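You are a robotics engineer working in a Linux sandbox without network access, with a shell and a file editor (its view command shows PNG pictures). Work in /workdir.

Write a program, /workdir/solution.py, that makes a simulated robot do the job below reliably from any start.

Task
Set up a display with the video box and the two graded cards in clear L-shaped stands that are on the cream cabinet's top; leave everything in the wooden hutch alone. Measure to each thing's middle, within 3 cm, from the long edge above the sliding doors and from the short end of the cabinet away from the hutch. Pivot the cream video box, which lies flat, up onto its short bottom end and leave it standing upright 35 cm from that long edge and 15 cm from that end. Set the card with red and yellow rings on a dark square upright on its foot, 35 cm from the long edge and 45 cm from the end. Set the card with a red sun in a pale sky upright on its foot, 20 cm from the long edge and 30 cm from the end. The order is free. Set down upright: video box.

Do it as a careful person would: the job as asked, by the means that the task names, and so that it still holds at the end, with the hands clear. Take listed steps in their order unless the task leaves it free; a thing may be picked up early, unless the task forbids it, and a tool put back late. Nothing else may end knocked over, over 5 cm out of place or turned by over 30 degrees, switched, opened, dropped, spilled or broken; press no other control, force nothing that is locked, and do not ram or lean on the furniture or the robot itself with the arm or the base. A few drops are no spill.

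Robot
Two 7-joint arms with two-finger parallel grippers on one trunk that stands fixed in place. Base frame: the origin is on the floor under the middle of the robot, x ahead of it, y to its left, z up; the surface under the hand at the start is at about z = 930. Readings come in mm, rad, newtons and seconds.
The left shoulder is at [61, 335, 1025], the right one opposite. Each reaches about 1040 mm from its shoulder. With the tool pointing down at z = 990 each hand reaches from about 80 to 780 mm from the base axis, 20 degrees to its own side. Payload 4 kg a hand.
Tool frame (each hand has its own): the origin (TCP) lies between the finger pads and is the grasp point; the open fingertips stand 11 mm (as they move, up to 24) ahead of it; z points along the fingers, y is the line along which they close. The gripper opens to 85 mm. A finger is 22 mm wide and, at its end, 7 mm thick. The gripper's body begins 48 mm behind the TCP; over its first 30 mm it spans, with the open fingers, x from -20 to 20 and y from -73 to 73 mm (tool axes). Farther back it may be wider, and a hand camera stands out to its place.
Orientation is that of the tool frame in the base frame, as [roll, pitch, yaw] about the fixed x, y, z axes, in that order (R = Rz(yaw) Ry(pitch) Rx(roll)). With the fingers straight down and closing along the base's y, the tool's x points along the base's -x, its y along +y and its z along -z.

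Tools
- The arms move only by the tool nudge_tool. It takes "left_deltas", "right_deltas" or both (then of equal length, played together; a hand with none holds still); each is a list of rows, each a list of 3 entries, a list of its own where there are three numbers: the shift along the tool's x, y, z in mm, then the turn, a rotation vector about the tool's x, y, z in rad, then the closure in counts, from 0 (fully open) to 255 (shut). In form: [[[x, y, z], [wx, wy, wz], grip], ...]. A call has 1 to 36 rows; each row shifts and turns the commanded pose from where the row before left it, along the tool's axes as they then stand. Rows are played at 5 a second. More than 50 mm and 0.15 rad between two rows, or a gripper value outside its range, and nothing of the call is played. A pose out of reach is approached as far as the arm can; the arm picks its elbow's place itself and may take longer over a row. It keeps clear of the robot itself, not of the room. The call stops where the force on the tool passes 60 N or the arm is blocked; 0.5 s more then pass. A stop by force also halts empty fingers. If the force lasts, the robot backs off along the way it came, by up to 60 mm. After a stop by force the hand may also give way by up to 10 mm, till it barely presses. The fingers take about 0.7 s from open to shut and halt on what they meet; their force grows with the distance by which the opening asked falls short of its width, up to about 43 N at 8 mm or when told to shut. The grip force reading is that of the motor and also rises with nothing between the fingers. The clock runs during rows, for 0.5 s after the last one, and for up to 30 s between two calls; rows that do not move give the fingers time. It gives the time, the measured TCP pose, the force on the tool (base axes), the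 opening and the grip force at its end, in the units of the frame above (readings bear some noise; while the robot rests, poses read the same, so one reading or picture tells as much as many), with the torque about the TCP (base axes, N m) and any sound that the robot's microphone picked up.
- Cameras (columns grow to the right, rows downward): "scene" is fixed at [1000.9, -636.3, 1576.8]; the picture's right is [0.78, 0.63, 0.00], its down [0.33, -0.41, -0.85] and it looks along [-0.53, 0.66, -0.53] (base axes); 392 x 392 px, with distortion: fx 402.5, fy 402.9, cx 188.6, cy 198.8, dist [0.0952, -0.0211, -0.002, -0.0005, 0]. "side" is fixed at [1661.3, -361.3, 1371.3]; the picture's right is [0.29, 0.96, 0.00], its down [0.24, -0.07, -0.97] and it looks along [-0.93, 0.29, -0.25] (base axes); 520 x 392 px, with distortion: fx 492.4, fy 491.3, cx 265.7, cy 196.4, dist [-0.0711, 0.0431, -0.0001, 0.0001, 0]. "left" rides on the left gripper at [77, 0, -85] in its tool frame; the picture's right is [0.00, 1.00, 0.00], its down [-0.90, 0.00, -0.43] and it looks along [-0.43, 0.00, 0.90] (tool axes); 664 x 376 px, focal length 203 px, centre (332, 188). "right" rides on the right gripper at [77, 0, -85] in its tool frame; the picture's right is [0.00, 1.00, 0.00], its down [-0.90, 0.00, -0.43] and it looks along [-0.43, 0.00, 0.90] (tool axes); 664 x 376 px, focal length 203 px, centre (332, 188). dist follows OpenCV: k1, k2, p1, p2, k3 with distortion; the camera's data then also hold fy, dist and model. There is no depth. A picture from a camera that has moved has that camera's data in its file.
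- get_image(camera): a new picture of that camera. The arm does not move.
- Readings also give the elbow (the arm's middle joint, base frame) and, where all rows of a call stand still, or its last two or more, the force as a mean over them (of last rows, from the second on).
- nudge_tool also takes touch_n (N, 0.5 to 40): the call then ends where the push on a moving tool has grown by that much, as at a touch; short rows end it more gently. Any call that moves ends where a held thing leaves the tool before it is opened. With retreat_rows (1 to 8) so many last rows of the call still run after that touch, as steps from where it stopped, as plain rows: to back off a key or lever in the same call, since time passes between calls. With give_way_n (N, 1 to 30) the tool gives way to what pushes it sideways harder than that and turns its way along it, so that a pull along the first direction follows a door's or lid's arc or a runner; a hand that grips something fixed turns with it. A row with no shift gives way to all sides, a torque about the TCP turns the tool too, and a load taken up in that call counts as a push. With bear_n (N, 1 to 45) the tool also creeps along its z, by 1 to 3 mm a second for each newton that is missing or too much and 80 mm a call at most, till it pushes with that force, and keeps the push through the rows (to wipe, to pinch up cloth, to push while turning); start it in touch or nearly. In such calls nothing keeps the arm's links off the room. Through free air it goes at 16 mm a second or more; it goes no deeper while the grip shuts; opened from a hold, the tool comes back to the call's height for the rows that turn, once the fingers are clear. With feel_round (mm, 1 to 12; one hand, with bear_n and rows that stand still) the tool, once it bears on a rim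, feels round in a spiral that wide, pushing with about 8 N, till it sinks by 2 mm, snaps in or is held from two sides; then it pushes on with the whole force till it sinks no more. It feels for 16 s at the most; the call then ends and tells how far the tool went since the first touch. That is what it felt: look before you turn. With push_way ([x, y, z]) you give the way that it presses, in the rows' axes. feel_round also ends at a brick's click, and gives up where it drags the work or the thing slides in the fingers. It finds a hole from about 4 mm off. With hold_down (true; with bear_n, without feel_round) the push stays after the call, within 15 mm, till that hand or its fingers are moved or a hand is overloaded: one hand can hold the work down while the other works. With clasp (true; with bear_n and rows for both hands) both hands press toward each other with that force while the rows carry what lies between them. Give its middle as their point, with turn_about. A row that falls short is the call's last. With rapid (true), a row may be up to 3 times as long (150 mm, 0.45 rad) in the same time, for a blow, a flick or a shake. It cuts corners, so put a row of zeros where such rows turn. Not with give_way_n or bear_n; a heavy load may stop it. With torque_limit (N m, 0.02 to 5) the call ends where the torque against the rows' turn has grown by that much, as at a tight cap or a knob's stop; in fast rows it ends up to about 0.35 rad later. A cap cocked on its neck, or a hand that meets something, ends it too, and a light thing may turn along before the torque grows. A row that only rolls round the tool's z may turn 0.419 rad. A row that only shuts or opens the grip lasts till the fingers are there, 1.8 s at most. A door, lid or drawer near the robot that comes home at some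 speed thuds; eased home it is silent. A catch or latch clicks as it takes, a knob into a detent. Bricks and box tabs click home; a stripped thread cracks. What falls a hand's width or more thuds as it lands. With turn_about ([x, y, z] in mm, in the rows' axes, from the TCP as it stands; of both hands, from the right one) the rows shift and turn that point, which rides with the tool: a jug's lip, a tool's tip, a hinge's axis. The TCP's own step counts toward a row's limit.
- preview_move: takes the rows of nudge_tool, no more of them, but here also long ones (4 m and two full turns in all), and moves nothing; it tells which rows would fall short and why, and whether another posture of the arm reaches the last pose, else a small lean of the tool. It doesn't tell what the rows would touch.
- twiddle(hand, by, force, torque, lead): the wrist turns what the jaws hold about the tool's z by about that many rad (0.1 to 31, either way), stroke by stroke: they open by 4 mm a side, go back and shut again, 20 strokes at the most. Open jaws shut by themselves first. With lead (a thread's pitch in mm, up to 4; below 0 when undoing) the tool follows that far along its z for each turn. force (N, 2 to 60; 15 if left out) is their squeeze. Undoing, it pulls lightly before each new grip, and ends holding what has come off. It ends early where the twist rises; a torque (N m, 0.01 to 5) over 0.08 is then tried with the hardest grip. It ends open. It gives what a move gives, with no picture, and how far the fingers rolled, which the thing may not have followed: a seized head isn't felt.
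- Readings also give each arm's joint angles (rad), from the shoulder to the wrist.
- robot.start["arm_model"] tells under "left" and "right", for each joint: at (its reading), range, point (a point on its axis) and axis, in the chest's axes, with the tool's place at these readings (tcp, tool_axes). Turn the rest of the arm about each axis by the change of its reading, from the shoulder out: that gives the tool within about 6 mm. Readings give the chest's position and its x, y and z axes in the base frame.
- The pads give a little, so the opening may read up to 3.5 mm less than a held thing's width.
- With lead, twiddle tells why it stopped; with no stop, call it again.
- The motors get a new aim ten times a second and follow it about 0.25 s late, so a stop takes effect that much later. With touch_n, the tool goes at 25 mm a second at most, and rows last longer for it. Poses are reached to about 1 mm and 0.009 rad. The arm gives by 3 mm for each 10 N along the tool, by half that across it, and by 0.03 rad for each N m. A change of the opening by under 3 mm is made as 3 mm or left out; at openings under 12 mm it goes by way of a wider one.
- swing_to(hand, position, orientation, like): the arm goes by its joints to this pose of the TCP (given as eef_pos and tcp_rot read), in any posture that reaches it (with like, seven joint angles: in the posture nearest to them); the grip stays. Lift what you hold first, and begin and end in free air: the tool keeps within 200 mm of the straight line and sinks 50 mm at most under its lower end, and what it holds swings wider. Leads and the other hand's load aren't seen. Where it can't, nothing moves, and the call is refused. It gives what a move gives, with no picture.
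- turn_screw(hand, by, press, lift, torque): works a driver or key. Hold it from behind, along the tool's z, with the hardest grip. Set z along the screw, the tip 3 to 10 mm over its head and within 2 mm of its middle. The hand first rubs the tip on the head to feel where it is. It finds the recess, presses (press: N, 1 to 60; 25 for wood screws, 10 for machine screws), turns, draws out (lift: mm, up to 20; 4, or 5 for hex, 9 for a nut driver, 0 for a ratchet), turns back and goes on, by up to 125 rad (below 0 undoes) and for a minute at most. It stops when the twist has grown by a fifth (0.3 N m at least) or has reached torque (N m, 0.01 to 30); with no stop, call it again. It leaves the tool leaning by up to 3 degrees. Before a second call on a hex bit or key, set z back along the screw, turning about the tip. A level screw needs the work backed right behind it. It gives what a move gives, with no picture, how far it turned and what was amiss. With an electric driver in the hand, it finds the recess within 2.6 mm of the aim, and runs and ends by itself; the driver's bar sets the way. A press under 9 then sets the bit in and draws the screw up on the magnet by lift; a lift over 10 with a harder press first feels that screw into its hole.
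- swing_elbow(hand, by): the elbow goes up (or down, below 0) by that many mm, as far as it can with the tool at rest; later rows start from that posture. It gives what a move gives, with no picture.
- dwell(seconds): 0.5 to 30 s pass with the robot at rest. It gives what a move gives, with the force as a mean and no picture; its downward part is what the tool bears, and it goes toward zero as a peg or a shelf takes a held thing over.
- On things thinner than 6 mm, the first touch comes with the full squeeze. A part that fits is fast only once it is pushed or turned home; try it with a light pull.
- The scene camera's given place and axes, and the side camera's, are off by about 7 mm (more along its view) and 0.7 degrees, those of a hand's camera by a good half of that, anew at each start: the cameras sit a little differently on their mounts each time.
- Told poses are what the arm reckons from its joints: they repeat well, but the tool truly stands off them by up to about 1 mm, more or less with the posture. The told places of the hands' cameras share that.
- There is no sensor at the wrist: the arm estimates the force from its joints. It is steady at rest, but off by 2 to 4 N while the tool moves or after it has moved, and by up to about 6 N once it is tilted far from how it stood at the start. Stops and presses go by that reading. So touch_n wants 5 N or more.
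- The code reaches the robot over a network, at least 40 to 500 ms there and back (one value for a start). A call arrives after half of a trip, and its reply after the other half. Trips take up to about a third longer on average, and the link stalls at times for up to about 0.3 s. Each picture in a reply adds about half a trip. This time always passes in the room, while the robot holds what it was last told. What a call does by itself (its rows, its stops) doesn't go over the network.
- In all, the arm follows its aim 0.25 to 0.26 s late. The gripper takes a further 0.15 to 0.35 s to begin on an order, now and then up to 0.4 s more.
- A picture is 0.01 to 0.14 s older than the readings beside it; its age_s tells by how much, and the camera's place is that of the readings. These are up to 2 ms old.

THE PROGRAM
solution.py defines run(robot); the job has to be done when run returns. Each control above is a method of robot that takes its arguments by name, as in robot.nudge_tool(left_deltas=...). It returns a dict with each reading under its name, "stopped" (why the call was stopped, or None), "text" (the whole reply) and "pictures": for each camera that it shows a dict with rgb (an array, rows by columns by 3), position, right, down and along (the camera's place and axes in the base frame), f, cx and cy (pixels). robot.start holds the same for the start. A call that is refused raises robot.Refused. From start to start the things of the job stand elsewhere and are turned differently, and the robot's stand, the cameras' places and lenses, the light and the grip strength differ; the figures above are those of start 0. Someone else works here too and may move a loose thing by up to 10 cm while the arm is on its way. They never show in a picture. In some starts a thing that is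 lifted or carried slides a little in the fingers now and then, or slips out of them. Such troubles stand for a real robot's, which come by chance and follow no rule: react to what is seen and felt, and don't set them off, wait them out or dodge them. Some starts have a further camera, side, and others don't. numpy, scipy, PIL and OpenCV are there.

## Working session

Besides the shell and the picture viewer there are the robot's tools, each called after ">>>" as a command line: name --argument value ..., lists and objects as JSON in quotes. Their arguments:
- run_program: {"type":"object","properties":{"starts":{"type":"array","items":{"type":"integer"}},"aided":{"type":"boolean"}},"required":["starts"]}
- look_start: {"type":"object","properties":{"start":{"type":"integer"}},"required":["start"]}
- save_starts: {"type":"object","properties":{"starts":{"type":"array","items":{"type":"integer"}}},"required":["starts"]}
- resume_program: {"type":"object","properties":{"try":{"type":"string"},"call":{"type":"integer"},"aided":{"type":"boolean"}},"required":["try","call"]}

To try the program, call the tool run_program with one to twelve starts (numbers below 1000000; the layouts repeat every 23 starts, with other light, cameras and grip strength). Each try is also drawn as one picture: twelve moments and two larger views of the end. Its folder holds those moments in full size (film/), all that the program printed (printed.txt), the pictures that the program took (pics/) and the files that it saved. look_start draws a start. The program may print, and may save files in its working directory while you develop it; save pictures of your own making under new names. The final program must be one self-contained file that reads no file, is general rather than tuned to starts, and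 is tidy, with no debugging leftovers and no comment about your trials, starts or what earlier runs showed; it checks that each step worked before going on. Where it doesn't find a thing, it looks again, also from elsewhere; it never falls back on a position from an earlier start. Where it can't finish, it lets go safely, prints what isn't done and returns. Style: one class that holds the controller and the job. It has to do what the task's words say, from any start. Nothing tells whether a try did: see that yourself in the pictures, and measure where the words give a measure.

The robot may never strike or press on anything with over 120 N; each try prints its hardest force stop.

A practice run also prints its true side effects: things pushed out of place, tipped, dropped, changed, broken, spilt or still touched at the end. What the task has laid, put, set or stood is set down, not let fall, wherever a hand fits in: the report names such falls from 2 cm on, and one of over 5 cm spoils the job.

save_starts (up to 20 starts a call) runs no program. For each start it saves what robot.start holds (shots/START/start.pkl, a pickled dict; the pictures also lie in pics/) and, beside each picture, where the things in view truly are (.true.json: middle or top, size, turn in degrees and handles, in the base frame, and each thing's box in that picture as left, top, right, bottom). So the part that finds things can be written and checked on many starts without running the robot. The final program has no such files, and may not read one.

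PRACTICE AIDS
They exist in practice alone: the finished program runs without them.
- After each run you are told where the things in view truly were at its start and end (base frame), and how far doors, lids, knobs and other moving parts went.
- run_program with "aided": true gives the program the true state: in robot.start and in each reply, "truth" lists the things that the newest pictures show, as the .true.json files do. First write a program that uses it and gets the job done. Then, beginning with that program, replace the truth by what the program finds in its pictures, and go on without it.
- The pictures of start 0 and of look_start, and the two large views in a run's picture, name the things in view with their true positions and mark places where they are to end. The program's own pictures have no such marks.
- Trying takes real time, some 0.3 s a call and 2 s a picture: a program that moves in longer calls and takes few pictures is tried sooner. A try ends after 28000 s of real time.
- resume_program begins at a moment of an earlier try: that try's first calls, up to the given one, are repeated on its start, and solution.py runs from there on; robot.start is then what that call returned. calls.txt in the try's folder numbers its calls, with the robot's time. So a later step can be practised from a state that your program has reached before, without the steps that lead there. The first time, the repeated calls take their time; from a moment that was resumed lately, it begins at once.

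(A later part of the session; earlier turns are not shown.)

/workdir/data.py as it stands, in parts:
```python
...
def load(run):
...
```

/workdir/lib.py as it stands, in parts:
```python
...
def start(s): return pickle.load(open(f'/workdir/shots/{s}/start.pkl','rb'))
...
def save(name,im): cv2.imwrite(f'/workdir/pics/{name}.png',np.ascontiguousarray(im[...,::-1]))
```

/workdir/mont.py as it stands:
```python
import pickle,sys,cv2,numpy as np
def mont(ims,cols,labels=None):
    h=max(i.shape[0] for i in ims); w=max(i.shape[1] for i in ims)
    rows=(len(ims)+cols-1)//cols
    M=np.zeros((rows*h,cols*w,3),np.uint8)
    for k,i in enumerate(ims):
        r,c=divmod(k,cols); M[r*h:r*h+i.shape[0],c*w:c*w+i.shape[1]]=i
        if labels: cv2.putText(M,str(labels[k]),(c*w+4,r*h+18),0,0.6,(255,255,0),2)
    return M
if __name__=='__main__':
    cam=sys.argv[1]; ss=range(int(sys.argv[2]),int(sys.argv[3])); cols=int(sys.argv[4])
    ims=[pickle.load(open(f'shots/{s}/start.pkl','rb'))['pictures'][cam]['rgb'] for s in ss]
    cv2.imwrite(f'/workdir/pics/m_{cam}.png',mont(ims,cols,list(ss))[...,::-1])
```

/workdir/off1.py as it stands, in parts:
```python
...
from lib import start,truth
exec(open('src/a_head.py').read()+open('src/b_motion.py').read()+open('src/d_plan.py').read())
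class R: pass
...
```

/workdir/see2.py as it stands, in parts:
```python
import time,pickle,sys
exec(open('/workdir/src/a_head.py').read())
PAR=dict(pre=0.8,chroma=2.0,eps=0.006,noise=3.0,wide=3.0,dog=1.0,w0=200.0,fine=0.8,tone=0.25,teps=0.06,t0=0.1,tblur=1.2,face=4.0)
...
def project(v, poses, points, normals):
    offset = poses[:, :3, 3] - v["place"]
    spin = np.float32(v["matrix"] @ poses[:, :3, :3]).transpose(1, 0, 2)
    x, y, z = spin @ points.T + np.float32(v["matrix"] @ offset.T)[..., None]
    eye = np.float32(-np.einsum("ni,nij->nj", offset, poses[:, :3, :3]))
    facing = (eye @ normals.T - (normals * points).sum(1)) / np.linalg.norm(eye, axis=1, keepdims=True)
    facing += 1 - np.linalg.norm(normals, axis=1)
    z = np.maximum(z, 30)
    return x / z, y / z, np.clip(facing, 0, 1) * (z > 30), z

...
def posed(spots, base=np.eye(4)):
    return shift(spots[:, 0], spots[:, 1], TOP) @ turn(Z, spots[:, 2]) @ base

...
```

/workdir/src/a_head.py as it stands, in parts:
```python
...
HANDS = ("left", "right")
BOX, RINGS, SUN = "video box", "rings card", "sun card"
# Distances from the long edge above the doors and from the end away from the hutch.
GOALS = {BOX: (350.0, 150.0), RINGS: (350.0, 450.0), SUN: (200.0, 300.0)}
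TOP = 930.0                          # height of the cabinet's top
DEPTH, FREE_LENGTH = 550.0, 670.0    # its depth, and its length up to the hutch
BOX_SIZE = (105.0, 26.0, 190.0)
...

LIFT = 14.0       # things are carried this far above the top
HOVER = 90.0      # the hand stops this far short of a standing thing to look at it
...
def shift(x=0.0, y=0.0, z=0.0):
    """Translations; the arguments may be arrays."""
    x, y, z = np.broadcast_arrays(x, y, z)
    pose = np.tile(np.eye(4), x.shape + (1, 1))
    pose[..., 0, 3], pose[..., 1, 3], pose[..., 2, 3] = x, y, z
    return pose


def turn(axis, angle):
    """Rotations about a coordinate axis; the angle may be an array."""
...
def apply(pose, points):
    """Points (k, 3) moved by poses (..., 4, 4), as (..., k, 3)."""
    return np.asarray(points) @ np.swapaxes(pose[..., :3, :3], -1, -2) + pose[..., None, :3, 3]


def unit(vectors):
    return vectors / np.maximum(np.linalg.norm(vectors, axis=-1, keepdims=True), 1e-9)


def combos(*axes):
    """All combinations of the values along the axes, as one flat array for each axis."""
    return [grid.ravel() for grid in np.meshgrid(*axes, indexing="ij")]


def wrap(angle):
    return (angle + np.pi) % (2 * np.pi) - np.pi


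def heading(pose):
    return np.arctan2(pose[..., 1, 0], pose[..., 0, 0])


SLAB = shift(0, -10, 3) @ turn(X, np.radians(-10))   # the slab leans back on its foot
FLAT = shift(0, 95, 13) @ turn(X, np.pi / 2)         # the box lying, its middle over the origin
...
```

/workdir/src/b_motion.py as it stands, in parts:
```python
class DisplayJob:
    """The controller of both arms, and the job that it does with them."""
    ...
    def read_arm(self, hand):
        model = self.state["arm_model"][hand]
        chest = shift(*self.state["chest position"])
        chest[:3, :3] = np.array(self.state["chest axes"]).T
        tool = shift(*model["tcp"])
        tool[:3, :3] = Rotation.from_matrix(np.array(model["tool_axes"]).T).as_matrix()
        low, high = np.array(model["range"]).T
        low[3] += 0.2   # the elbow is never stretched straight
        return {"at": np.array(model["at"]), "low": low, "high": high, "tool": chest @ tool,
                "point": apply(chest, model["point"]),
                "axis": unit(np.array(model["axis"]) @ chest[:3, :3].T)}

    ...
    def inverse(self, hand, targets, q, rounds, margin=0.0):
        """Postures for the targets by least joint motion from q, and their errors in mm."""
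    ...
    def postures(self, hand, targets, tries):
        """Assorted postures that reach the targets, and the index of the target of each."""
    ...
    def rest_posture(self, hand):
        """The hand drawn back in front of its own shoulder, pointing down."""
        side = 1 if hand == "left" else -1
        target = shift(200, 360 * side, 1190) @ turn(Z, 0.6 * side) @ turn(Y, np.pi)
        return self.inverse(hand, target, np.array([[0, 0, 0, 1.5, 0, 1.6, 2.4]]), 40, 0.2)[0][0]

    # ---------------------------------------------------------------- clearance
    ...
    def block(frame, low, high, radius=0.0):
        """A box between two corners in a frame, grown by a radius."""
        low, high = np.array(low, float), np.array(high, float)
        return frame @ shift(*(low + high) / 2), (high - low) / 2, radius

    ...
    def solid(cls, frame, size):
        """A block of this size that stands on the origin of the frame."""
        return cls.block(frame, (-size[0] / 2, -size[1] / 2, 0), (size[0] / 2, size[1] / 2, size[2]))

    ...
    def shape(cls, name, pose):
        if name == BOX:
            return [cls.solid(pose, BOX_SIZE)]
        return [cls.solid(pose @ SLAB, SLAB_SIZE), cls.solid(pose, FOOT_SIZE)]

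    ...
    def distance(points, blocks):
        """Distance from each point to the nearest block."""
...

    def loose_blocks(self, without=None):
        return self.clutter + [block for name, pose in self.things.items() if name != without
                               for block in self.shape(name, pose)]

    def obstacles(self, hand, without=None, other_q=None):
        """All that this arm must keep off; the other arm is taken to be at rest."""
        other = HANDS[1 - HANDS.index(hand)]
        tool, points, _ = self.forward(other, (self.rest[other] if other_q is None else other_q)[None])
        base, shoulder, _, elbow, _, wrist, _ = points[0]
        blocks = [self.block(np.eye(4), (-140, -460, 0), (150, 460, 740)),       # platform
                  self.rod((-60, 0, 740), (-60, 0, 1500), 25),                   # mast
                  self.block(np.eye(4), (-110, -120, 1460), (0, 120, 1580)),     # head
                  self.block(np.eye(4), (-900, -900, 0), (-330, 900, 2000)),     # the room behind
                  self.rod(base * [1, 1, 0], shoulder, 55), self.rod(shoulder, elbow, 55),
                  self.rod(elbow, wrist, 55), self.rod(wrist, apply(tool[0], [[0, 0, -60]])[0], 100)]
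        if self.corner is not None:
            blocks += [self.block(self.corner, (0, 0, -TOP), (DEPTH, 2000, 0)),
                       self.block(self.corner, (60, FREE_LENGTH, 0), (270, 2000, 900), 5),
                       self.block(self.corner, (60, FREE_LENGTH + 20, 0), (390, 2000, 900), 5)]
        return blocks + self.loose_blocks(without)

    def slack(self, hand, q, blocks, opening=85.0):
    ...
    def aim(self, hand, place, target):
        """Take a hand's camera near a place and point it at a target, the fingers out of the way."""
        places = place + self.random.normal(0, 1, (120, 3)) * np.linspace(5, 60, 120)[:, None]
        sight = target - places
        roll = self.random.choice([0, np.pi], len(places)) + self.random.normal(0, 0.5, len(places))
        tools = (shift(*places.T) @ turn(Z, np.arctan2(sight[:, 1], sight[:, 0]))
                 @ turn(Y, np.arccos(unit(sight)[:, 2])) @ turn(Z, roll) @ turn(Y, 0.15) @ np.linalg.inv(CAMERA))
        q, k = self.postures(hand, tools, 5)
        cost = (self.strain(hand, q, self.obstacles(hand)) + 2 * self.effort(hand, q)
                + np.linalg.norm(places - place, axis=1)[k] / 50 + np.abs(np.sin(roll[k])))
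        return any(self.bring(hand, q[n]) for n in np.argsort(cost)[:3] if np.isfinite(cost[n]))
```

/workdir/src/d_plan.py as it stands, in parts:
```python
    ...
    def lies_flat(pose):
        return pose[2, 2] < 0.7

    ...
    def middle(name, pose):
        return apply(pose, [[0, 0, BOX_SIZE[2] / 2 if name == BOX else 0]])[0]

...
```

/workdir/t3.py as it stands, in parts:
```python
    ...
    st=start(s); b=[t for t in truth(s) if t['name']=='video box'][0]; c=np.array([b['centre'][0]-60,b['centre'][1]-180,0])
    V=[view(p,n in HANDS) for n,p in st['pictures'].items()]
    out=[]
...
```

```bash
cd /workdir && cp -r src src_v1 && python - <<'EOF'
s=open('src/a_head.py').read()
i=s.index('SLAB = shift(')
s=s[:i]+'''def posed(spots):
    """Frames on the top for spots (..., 3) that are given as x, y and heading."""
    return shift(spots[..., 0], spots[..., 1], TOP) @ turn(Z, spots[..., 2])


def pointing(place, target, roll=0.0):
    """Tool poses that put the hand's camera at a place and show the target clear of the fingers."""
    sight = unit(np.subtract(target, place))
    camera = shift(*np.transpose(place)) @ turn(Z, np.arctan2(sight[..., 1], sight[..., 0]))
    return camera @ turn(Y, np.arccos(sight[..., 2])) @ turn(Z, roll) @ turn(Y, 0.15) @ shift(-77, 0, 85)


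def strokes(frame, corners, one_sided=True):
    """A line through the corners in short pieces: start, end and the way that each faces."""
    corners, pieces = apply(frame, corners), []
    for a, b in zip(corners, corners[1:]):
        marks = np.linspace(a, b, int(np.linalg.norm(b - a) / 14) + 2)
        pieces += [(p, q, -frame[:3, 1] * one_sided) for p, q in zip(marks, marks[1:])]
    return pieces


def panel(frame, width, low, high, one_sided=True):
    """The outline of a rectangle in the x-z plane of a frame."""
    half = width / 2
    return strokes(frame, [(-half, 0, low), (half, 0, low), (half, 0, high), (-half, 0, high),
                           (-half, 0, low)], one_sided)


def cuboid(width, depth, height):
    """The outlines of the six faces of a standing box."""
    faces = [panel(turn(Z, k * np.pi / 2) @ shift(y=-b / 2), a, 0, height)
             for k, (a, b) in enumerate([(width, depth), (depth, width)] * 2)]
    faces += [panel(end, width, -depth / 2, depth / 2) for end in (shift(z=height) @ LEVEL, BACK @ LEVEL.T)]
    return sum(faces, [])


def bands(frame, width, pitch, *rows):
    """Marks on a face (place, normal, tone) for rows given as lowest z, highest z and tone."""
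    return [(*apply(frame, [(x, 0, z)])[0], *-frame[:3, 1], tone) for low, high, tone in rows
            for z in np.arange(low, high + 1, pitch) for x in np.linspace(-width / 2, width / 2, 4)]


def card_look(*picture):
    """A card's case and foot, and on both sides its picture under a pale label."""
    edges, marks = panel(SLAB, 80, 0, 135, False) + panel(shift(z=2) @ LEVEL, 60, -35, 35, False), []
    for side in (SLAB, SLAB @ BACK):
        edges += panel(side, 59, 27, 99) + panel(side, 68, 110, 130)
        marks += bands(side, 44, 8, *picture, (18, 18, 0.6), (113, 113, 1), (121, 121, 0.6))
    return np.float32(edges), np.float32(marks)


def box_look():
    """The video box's edges and the dark bands that are printed on its front and its back."""
    front = shift(y=-BOX_SIZE[1] / 2)
    edges = cuboid(*BOX_SIZE) + strokes(front, [(-52, 0, 48), (52, 0, 48)]) + panel(BACK @ front, 83, 122, 152)
    marks = (bands(front, 84, 14, (12, 42, 0.85), (54, 70, 0), (61, 61, 0), (100, 180, 1))
             + bands(BACK @ front, 70, 16, (10, 114, 0.9), (164, 180, 1))
             + bands(BACK @ front, 70, 6, (127, 145, 0)))
    return np.float32(edges), np.float32(marks)


def cabinet_look():
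    """The pale top with darker ground on both sides, and the dark side of the hutch at its end."""
    hutch, length = shift(165, FREE_LENGTH), FREE_LENGTH - 10
    edges = (strokes(np.eye(4), [(0, length, 0), (0, 0, 0), (DEPTH, 0, 0), (DEPTH, length, 0)], False)
             + strokes(hutch, [(-105, 0, 250), (-105, 0, 0), (105, 0, 0), (105, 0, 250)]))
    marks = bands(shift(DEPTH / 2) @ LEVEL, 500, 62, (25, 645, 1)) + bands(hutch, 160, 70, (25, 250, 0))
    for beside in (-35, DEPTH + 40):
        marks += bands(shift(beside) @ LEVEL, 20, 200, (25, 645, 0))
    return np.float32(edges), np.float32(marks)


BACK = turn(Z, np.pi)
LEVEL = turn(X, -np.pi / 2)                          # lays a face down so that it looks up
SLAB = shift(0, -10, 3) @ turn(X, np.radians(-10))   # the slab leans back on its foot
UPRIGHT = np.eye(4)
FLAT = shift(0, 95, 13) @ turn(X, np.pi / 2)         # the box lying, its middle over the origin
STANCES = {BOX: (UPRIGHT, FLAT, FLAT @ BACK), RINGS: (UPRIGHT,), SUN: (UPRIGHT,)}
# How each thing looks: its edges, and marks of how pale (1) or dark (0) it is in blue light.
LOOKS = {CABINET: cabinet_look(), BOX: box_look(),
         RINGS: card_look((33, 92, 0)), SUN: card_look((32, 48, 0), (77, 94, 1))}
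'''
s=s.replace('BOX, RINGS, SUN = "video box", "rings card", "sun card"','CABINET, BOX, RINGS, SUN = "cabinet", "video box", "rings card", "sun card"')
open('src/a_head.py','w').write(s)
b=open('src/b_motion.py').read()
b=b.replace('''        """The hand drawn back in front of its own shoulder, pointing down."""
        side = 1 if hand == "left" else -1
        target = shift(200, 360 * side, 1190) @ turn(Z, 0.6 * side) @ turn(Y, np.pi)
        return self.inverse(hand, target, np.array([[0, 0, 0, 1.5, 0, 1.6, 2.4]]), 40, 0.2)[0][0]
''','''        """The hand drawn back over its own shoulder, from where its camera watches the top."""
        target = pointing((170, 330 if hand == "left" else -330, 1300), (600, 0, TOP))
        return self.inverse(hand, target, np.array([[1.2, -0.8, 0.1, 1.8, 0.4, 1.4, 2.6]]), 40, 0.2)[0][0]
''')
i=b.index("        sight = target - places\n"); k=b.index("        q, k = self.postures(hand, tools, 5)")
b=b[:i]+"        roll = self.random.choice([0, np.pi], len(places)) + self.random.normal(0, 0.5, len(places))\n"+b[k:].replace("self.postures(hand, tools, 5)","self.postures(hand, pointing(places, target, roll), 5)")
open('src/b_motion.py','w').write(b)
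EOF
cat > src/c_see.py <<'EOF'

    # ---------------------------------------------------------------- seeing

    @staticmethod
    def prepare(camera, picture):
        """A picture as a view: its projection, and maps of its edges at three blurs.

        Each map holds the edges' direction (as a doubled angle, less that of their
        surroundings), the brightness in blue, and where the picture shows the room.
        """
        rgb = picture["rgb"]
        lens = np.array([[picture["f"], 0, picture["cx"] - 0.5],
                         [0, picture.get("fy", picture["f"]), picture["cy"] - 0.5], [0, 0, 1]])
        free = np.ones(rgb.shape[:2], np.float32)
        if "dist" in picture:
            rgb, free = (cv2.undistort(image, lens, np.array(picture["dist"])) for image in (rgb, free))
        if camera in HANDS:   # the hand's own fingers
            rows, columns = np.indices(free.shape)
            aside = np.abs(columns - picture["cx"])
            free *= (rows < 214) | ((aside < 58) & (rows < 318)) | ((aside > 150) & (rows < 272))
        free = cv2.erode(np.floor(free), np.ones((5, 5)), borderValue=0)

        def blur(image, sigma):
            return cv2.GaussianBlur(image, (0, 0), sigma)

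        logs = np.log(blur(np.float32(rgb), 0.8) + 20)
        opposed = logs @ np.float32([[1 / 3, 1, 2], [1 / 3, 1, -2], [1 / 3, -2, 0]])
        gx, gy = (cv2.Sobel(opposed, -1, k, 1 - k) / 8 for k in (1, 0))
        power = (gx * gx + gy * gy).sum(2)
        weight = free / (power + 9 * np.percentile(power, 15) + 3.6e-5)
        edges = np.dstack([(gy * gy - gx * gx).sum(2), -2 * (gx * gy).sum(2)]) * weight[..., None]
        maps = [np.float32(np.dstack([blur(edges, fine) - blur(edges, wide), blur(logs[..., 2], 1.2), free]))
                for fine, wide in ((4, 12), (2, 6), (0.8, 6))]
        return {"place": np.array(picture["position"]), "maps": maps,
                "matrix": lens @ np.array([picture["right"], picture["down"], picture["along"]])}

    def look(self, camera):
        return self.prepare(camera, self.robot.get_image(camera=camera)["pictures"][camera])

    @staticmethod
    def project(view, poses, points, normals):
        """Columns and rows (poses, points) of a thing's points, and how squarely each is seen."""
        offset = poses[:, :3, 3] - view["place"]
        spin = np.float32(view["matrix"] @ poses[:, :3, :3]).transpose(1, 0, 2)
        x, y, z = spin @ points.T + np.float32(view["matrix"] @ offset.T)[..., None]
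        eye = np.float32(-np.einsum("ni,nij->nj", offset, poses[:, :3, :3]))
        facing = (eye @ normals.T - (normals * points).sum(1)) / np.linalg.norm(eye, axis=1, keepdims=True)
        facing += 1 - np.linalg.norm(normals, axis=1)
        z = np.maximum(z, 30)
        return x / z, y / z, np.clip(facing, 0, 1) * (z > 30)

    def edge_fit(self, edges, poses, views, level):
        """How well the pictures' edges run along a thing's edges at each pose."""
        total, weight = 0, 200
        for view in views:
            (u0, v0, facing), (u1, v1, _) = (self.project(view, poses, edges[:, k], edges[:, 2]) for k in (0, 1))
            found = cv2.remap(view["maps"][level], (u0 + u1) / 2, (v0 + v1) / 2, cv2.INTER_LINEAR)
            cosine, sine, _, free = cv2.split(found)
            du, dv = u1 - u0, v1 - v0
            length, seen = np.hypot(du, dv) + 1e-3, free * np.minimum(4 * facing, 1)
            total += (seen * (cosine * (du * du - dv * dv) + sine * 2 * du * dv) / length).sum(1)
            weight += (seen * length).sum(1)
        return total / weight

    def tone_fit(self, marks, poses, views):
        """How well the pictures' pale and dark agree with a thing's marks at each pose."""
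        total, weight = 0, 0.1
        for view in views:
            u, v, facing = self.project(view, poses, marks[:, :3], marks[:, 3:6])
            _, _, blue, free = cv2.split(cv2.remap(view["maps"][0], u, v, cv2.INTER_LINEAR))
            seen = np.floor(free + 0.01) * np.clip(facing - 0.12, 0, 0.5) * 4 / len(marks)
            amount = seen.sum(1) + 1e-6
            tone, blue = (a - ((a * seen).sum(1) / amount)[:, None] for a in (marks[:, 6], blue))
            tones, both, blues = ((seen * a).sum(1) / amount for a in (tone * tone, tone * blue, blue * blue))
            total += amount * both / np.sqrt(blues + 0.06 ** 2)
            weight += amount * np.sqrt(tones)
        return total / weight

    def match(self, name, poses, views, level=2):
        """Scores of the poses: about 0 on bare ground and 0.4 where the thing is."""
        edges, marks = LOOKS[name]
        edges = edges[::2] if level == 0 else edges
        return np.concatenate([self.edge_fit(edges, some, views, level) + self.tone_fit(marks, some, views) / 4
                               for some in np.array_split(poses, len(poses) // 1500 + 1)])

    @staticmethod
    def peaks(spots, scores, count):
        """Indices of the best spots that differ from each other."""
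        chosen, left = [], np.argsort(-scores)[:4000]
        while len(left) and len(chosen) < count:
            chosen.append(left[0])
            gap = spots[left] - spots[left[0]]
            left = left[(np.hypot(gap[:, 0], gap[:, 1]) > 15) | (np.abs(wrap(gap[:, 2])) > 0.3)]
        return chosen

    def search(self, name, views, spots, pitch, stance=UPRIGHT):
        """From a grid of spots, coarse to fine, the poses that match best and their scores."""
        scores = self.match(name, posed(spots) @ stance, views, 0)
        around = np.stack(combos([-1, 0, 1], [-1, 0, 1], [-1, 0, 1]), 1) * pitch
        for level, count, size in ((1, 40, 0.5), (2, 20, 0.25), (2, 20, 0.15), (2, 20, 0.08)):
            spots = spots[self.peaks(spots, scores, count)]
            for _ in range(2):
                near = spots[:, None] + around * size
                scores = self.match(name, posed(near.reshape(-1, 3)) @ stance, views, level).reshape(len(spots), -1)
                spots, scores = near[np.arange(len(spots)), scores.argmax(1)], scores.max(1)
        best = self.peaks(spots, scores, 20)
        return posed(spots[best]) @ stance, scores[best]

    def find_cabinet(self, views):
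        """Fit the cabinet anywhere in front of the robot, and return the score of the fit."""
        spots = np.stack(combos(np.arange(100, 700, 14), np.arange(-700, 100, 14), np.arange(-6, 7) * 0.05), 1)
        poses, scores = self.search(CABINET, views, spots, (14, 14, 0.05))
        self.corner = poses[0]
        return scores[0]

    def candidates(self, name, views):
        """Scores and poses at which the thing may be on the top."""
        across, along, yaw = combos(np.arange(0, DEPTH, 12), np.arange(10, FREE_LENGTH - 20, 12),
                                    np.radians(np.arange(0, 360, 15)))
        spots = np.c_[apply(self.corner, np.c_[across, along, 0 * along])[:, :2], yaw]
        found = []
        for stance in STANCES[name]:
            poses, scores = self.search(name, views, spots, (12, 12, 0.25), stance)
            sure = (scores > SURE) & (self.tone_fit(LOOKS[name][1], poses, views) > 0.25)
            found += zip(scores[sure], poses[sure])
        return found

    def overlap(self, name, pose, other, other_pose):
        if other == BOX:
            return self.overlap(other, other_pose, name, pose)
        return self.distance(apply(other_pose, [[0, 0, 5]]), self.shape(name, pose))[0] < 25

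    def find_things(self, views):
        """The poses that together explain the views best; no two things share a place."""
        teams = [(0.0, {})]
        for name in GOALS:
            options = self.candidates(name, views)
            teams += [(total + score, {**team, name: pose}) for total, team in teams for score, pose in options
                      if not any(self.overlap(name, pose, *member) for member in team.items())]
        return max(teams, key=lambda team: team[0])[1]

    def find_clutter(self, views):
        """Blocks round other things: places over the top that look dark from all sides."""
        across, along = np.arange(10, DEPTH, 6), np.arange(10, FREE_LENGTH - 20, 6)
        poses = self.corner @ shift(x=across)
        darkness, count = 0, 0
        for view in views:
            layers = []
            for height in (0, 15):
                points = np.float32(np.c_[0 * along, along, 0 * along + height])
                u, v, facing = self.project(view, poses, points, 0 * points)
                _, _, blue, free = cv2.split(cv2.remap(view["maps"][0], u, v, cv2.INTER_LINEAR))
                layers.append((blue, free * facing > 0.99))
            (ground, on_ground), (blue, seen) = layers
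            if on_ground.sum() > 200:
                darkness = darkness + seen * (blue < np.median(ground[on_ground]) - 0.35)
                count = count + seen
        places = apply(poses, np.c_[0 * along, along, 0 * along + 15])
        known = [block for name, pose in self.things.items() for block in self.shape(name, pose)]
        taken = (count >= 2) & (darkness > 0.8 * count) & (self.distance(places, known) > 22)
        taken = cv2.morphologyEx(np.uint8(taken), cv2.MORPH_OPEN, np.ones((3, 3)))
        blocks = []
        for outline in cv2.findContours(taken, cv2.RETR_EXTERNAL, cv2.CHAIN_APPROX_SIMPLE)[0]:
            (column, row), (length, width), angle = cv2.minAreaRect(outline)
            frame = self.corner @ shift(across[0] + 6 * row, along[0] + 6 * column) @ turn(Z, -np.radians(angle))
            blocks.append(self.solid(frame, (6 * width + 6, 6 * length + 6, 85)))
        return blocks
EOF
sed -i 's/^LIFT = 14.0 /SURE = 0.22       # a thing counts as seen from this score on\nLIFT = 14.0 /' src/a_head.py
cat > t6.py <<'EOF'
import time,pickle,sys
from lib import start
exec(open('src/a_head.py').read()+open('src/b_motion.py').read()+open('src/c_see.py').read()+open('src/d_plan.py').read())
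class R: pass
r=R(); r.start=start(0); j=DisplayJob(r)
def err(j,name,pose,t):
    return f"{np.linalg.norm(j.middle(name,pose)[:2]-t['centre'][:2]):.0f}mm,{np.degrees(wrap(heading(pose)-np.radians(t['yaw']))):.0f}d"+("F" if j.lies_flat(pose) else "")
if __name__=='__main__':
  D=pickle.load(open(sys.argv[1],'rb'))
  for d in D[int(sys.argv[2])::2]:
    for s in d['surveys'][:1]+d['surveys'][-1:]:
        t0=time.time()
        V=[j.prepare(c,p) for c,p in zip(s['cams'],s['pics'])]; T=s['truth']
        sc=j.find_cabinet(V)
        out=f"{d['run'][14:]} {s['n']} cab {sc:.2f} {(j.corner[:2,3]-d['corner']).round()} "
        j.things=j.find_things(V)
        for n,t in zip((BOX,RINGS,SUN),[T['box']]+T['cards']):
            out+=f"| {n[:4]} "+(f"{j.match(n,j.things[n][None],V)[0]:.2f} {err(j,n,j.things[n],t)} " if n in j.things else 'NONE ')
        cl=j.find_clutter(V); tk=T['trinket']
        out+=f"| trinket {tk and (np.array(tk['centre'][:2])-d['corner']).round()} {tk and tk['yaw']} -> "+' '.join(f"{(f[:2,3]-d['corner']).round()}{(2*h[:2]).round()}{np.degrees(heading(f)):.0f}" for f,h,_ in cl)
        print(out,f'{time.time()-t0:.0f}s',flush=True)
EOF
export OMP_NUM_THREADS=1 OPENBLAS_NUM_THREADS=1; python t6.py d1.pkl 0 > o0.txt & python t6.py d1.pkl 1 > o1.txt; wait; cat o0.txt o1.txt
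```

```text
1 3 cab 0.47 [4. 2.] | vide 0.61 1mm,0dF | ring 0.48 1mm,2d | sun  0.44 3mm,2d | trinket [500. 652.] 0.0 -> [483. 638.][36. 42.]-90 22s
1 110 cab 0.56 [5. 1.] | vide 0.34 3mm,-0d | ring 0.44 3mm,0d | sun  0.41 4mm,1d | trinket [500. 652.] 0.0 -> [490. 636.][36. 54.]-90 21s
3 4 cab 0.44 [-6.  6.] | vide 0.50 5mm,-1dF | ring 0.40 5mm,0d | sun  0.44 5mm,-0d | trinket [500. 747.] 0.0 -> [542. 501.][30. 12.]-91 [121. 648.][12. 90.]-91 18s
3 100 cab 0.49 [3. 4.] | vide 0.33 5mm,9d | ring 0.41 6mm,-1d | sun  0.45 1mm,1d | trinket [500. 747.] 0.0 -> [543. 473.][354.  18.]-90 17s
5 3 cab 0.49 [-4.  1.] | vide 0.53 3mm,0dF | ring 0.45 1mm,-1d | sun  0.43 1mm,-3d | trinket [500. 706.] 0.0 ->  19s
5 85 cab 0.53 [-4.  2.] | vide 0.44 1mm,-3d | ring 0.37 1mm,1d | sun  0.47 2mm,1d | trinket [500. 706.] 0.0 -> [ 84. 645.][12. 30.]-90 20s
7 4 cab 0.53 [-1.  3.] | vide 0.43 1mm,-1dF | ring 0.41 3mm,-3d | sun  0.39 3mm,3d | trinket [500. 486.] 0.0 -> [540. 145.][42. 12.]-90 [540.  91.][18. 12.]-90 [481. 490.][31. 71.]-31 18s
7 126 cab 0.52 [-1.  3.] | vide 0.51 2mm,-0d | ring 0.42 4mm,-1d | sun  0.37 4mm,1d | trinket [500. 486.] 0.0 -> [486. 487.][66. 48.]-90 17s
9 3 cab 0.53 [3. 0.] | vide 0.56 2mm,1dF | ring 0.46 0mm,1d | sun  0.45 0mm,1d | trinket [500. 420.] 0.0 -> [540. 576.][156.  12.]-90 [542. 336.][72. 12.]-90 [542. 279.][18. 12.]-90 [543. 147.][18. 12.]-90 [538. 426.][48. 18.]-90 [496. 446.][18. 18.]-90 [ 11. 643.][12. 12.]-90 18s
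9 87 cab 0.56 [ 3. -1.] | vide 0.50 1mm,0d | ring 0.46 3mm,2d | sun  0.47 1mm,0d | trinket [500. 420.] 0.0 -> [539. 632.][18. 12.]-90 [539. 602.][18. 12.]-90 [540. 533.][72. 12.]-90 [541. 449.][24. 12.]-90 [541. 350.][90. 12.]-90 [484. 421.][54. 54.]-90 19s
11 4 cab 0.54 [-2.  5.] | vide 0.54 2mm,0dF | ring 0.45 4mm,-1d | sun  0.48 5mm,-1d | trinket [500. 643.] 0.0 -> [503. 631.][42. 78.]-90 [ 26. 618.][72. 36.]-90 19s
11 82 cab 0.54 [0. 5.] | vide 0.54 4mm,0d | ring 0.46 5mm,0d | sun  0.40 4mm,-2d | trinket [500. 643.] 0.0 -> [496. 633.][42. 66.]-90 18s
2 4 cab 0.48 [-0.  1.] | vide 0.52 2mm,0dF | ring 0.29 2mm,2d | sun  0.41 7mm,4d | trinket [500. 751.] 0.0 ->  20s
2 89 cab 0.50 [-2.  1.] | vide 0.42 9mm,1d | ring 0.41 1mm,-0d | sun  0.40 4mm,1d | trinket [500. 751.] 0.0 ->  19s
4 5 cab 0.46 [0. 5.] | vide 0.40 5mm,-2dF | ring 0.38 2mm,-1d | sun  0.49 2mm,-4d | trinket [500. 651.] 0.0 -> [541. 149.][30. 12.]-90 [494. 634.][42. 66.]-90 [161. 648.][12. 24.]-90 14s
4 100 cab 0.45 [-1.  4.] | vide 0.46 2mm,-0d | ring 0.42 2mm,-4d | sun  0.50 4mm,-0d | trinket [500. 651.] 0.0 -> [480. 639.][24. 30.]-90 20s
6 3 cab 0.46 [-1.  4.] | vide 0.42 6mm,0dF | ring 0.41 1mm,-1d | sun  0.43 6mm,2d | trinket [500. 723.] 0.0 -> [542. 639.][24. 12.]-90 [542. 576.][42. 12.]-90 [542. 486.][18. 12.]-90 16s
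6 174 cab 0.50 [4. 0.] | vide 0.46 6mm,-0d | ring 0.35 3mm,-1d | sun  0.41 8mm,1d | trinket [500. 723.] 0.0 ->  16s
8 3 cab 0.49 [-2.  1.] | vide 0.53 1mm,0dF | ring 0.43 3mm,1d | sun  0.41 4mm,-1d | trinket [500. 670.] 0.0 -> [539. 152.][18. 12.]-90 [489. 646.][12. 48.]-90 18s
8 82 cab 0.50 [-3.  2.] | vide 0.43 2mm,-1d | ring 0.39 1mm,1d | sun  0.35 5mm,4d | trinket [500. 670.] 0.0 -> [541. 634.][30. 12.]-90 [540. 517.][48. 12.]-90 [487. 644.][12. 48.]-90 15s
10 3 cab 0.45 [1. 0.] | vide 0.51 4mm,2dF | ring 0.46 4mm,2d | sun  0.46 2mm,1d | trinket [430. 580.] 0.0 -> [424. 570.][48. 66.]-89 14s
10 158 cab 0.51 [-1.  2.] | vide 0.39 2mm,1d | ring 0.47 7mm,2d | sun  0.43 4mm,-0d | trinket [430. 580.] 0.0 -> [413. 564.][36. 30.]-90 14s
12 4 cab 0.40 [3. 5.] | vide 0.46 3mm,-1dF | ring 0.47 5mm,0d | sun  0.45 6mm,0d | trinket [500. 743.] 0.0 -> [549. 574.][150.  12.]-90 14s
12 93 cab 0.45 [ 4. -6.] | vide 0.36 12mm,-1d | ring 0.43 5mm,1d | sun  0.39 4mm,-1d | trinket [500. 743.] 0.0 -> [547. 482.][318.  12.]-90 [518.   8.][18. 66.]-90 15s
```

```bash
cd /workdir && python - <<'EOF'
b=open('src/b_motion.py').read()
b=b.replace('''        if self.corner is not None:
            blocks += [self.block(self.corner, (0, 0, -TOP), (DEPTH, 2000, 0)),
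                       self.block(self.corner, (60, FREE_LENGTH, 0), (270, 2000, 900), 5),
                       self.block(self.corner, (60, FREE_LENGTH + 20, 0), (390, 2000, 900), 5)]
        return blocks + self.loose_blocks(without)
''','''        cabinet = self.block(self.corner, (0, 0, -TOP), (DEPTH, 2000, 0))
        return blocks + [cabinet] + self.hutch() + self.loose_blocks(without)
''')
b=b.replace('''    def loose_blocks(self, without=None):
''','''    @staticmethod
    def hidden(points, eye, blocks, margin):
        """Which points have one of the blocks, grown by a margin, between them and the eye."""
        behind = np.zeros(points.shape[:-1], bool)
        for frame, half, radius in blocks:
            start, way = (points - frame[:3, 3]) @ frame[:3, :3], (eye - points) @ frame[:3, :3] + 1e-6
            crossings = np.sort([(side * (half + radius + margin) - start) / way for side in (-1, 1)], 0)
            behind |= np.maximum(crossings[0].max(-1), 0) < np.minimum(crossings[1].min(-1), 1)
        return behind

    def hutch(self):
        return [self.block(self.corner, (60, FREE_LENGTH, 0), (270, 2000, 900), 5),
                self.block(self.corner, (60, FREE_LENGTH + 20, 0), (390, 2000, 900), 5)]

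    def loose_blocks(self, without=None):
''')
open('src/b_motion.py','w').write(b)
s=open('src/c_see.py').read()
i=s.index('    def find_clutter')
s=s[:i]+'''    def find_clutter(self, views):
        """Blocks round other things: places on the top that look dark from wherever they are seen."""
        pitch, rim = 5, 14
        across, along = np.arange(rim, DEPTH - rim, pitch), np.arange(rim, FREE_LENGTH + 160, pitch)
        lines, points = self.corner @ shift(x=across), np.float32(np.outer(along, [0, 1, 0]))
        known = self.hutch() + [block for name, pose in self.things.items() for block in self.shape(name, pose)]
        dark, count = np.zeros((2, len(across), len(along)))
        for view in views:
            u, v, facing = self.project(view, lines, points, 0 * points)
            _, _, blue, free = cv2.split(cv2.remap(view["maps"][0], u, v, cv2.INTER_LINEAR))
            seen = (free * facing > 0.99) & ~self.hidden(apply(lines, points), view["place"], known, 12)
            if seen.any():
                dark += seen & (blue < np.median(blue[seen]) - 0.3)
                count += seen
        taken = cv2.morphologyEx(np.uint8((count >= 2) & (dark > 0.7 * count)), cv2.MORPH_OPEN, np.ones((4, 4)))
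        blocks = []
        for outline in cv2.findContours(taken, cv2.RETR_EXTERNAL, cv2.CHAIN_APPROX_SIMPLE)[0]:
            (column, row), (length, width), angle = cv2.minAreaRect(outline * pitch)
            frame = self.corner @ shift(rim + row, rim + column) @ turn(Z, -np.radians(angle))
            blocks.append(self.solid(frame, (width + pitch, length + pitch, 85)))
        return blocks
'''
open('src/c_see.py','w').write(s)
EOF
cat > t7.py <<'EOF'
from t6 import *
from lib import save,rect
D=pickle.load(open(sys.argv[1],'rb')); ims=[]
for d in D:
    for s in d['surveys'][:1]+d['surveys'][-1:]:
        V=[j.prepare(c,p) for c,p in zip(s['cams'],s['pics'])]; T=s['truth']
        j.corner=shift(*d['corner'],TOP)
        for n,t in zip((BOX,RINGS,SUN),[T['box']]+T['cards']):
            j.things[n]=shift(*t['centre'][:2],TOP)@turn(Z,np.radians(t['yaw']))@(FLAT if t['tilt']>45 else UPRIGHT)
        cl=j.find_clutter(V); tk=T['trinket']
        im=np.full((850,560,3),255,np.uint8)
        def draw(bl,col):
            for f,h,_ in bl:
                P=apply(f,np.c_[tuple(combos([-1,1],[-1,1],[-1,1]))]*h)[:,:2]-d['corner']
                cv2.polylines(im,[cv2.convexHull(np.int32(P))],True,col,3)
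        draw(cl,(255,0,0)); draw([j.solid(shift(*tk['centre'][:2],TOP),(45,60,60))],(0,160,0)); draw(j.hutch()+j.loose_blocks(),(0,0,0))
        cv2.putText(im,d['run'][14:],(20,60),0,2,(0,0,255),3); cv2.rectangle(im,(0,0),(559,849),(99,99,99),3)
        ims.append(cv2.resize(im,None,fx=.3,fy=.3,interpolation=cv2.INTER_AREA))
from mont import mont
save('clut',mont(ims,8))
EOF
python t7.py d1.pkl
```

```text
(no output)
```

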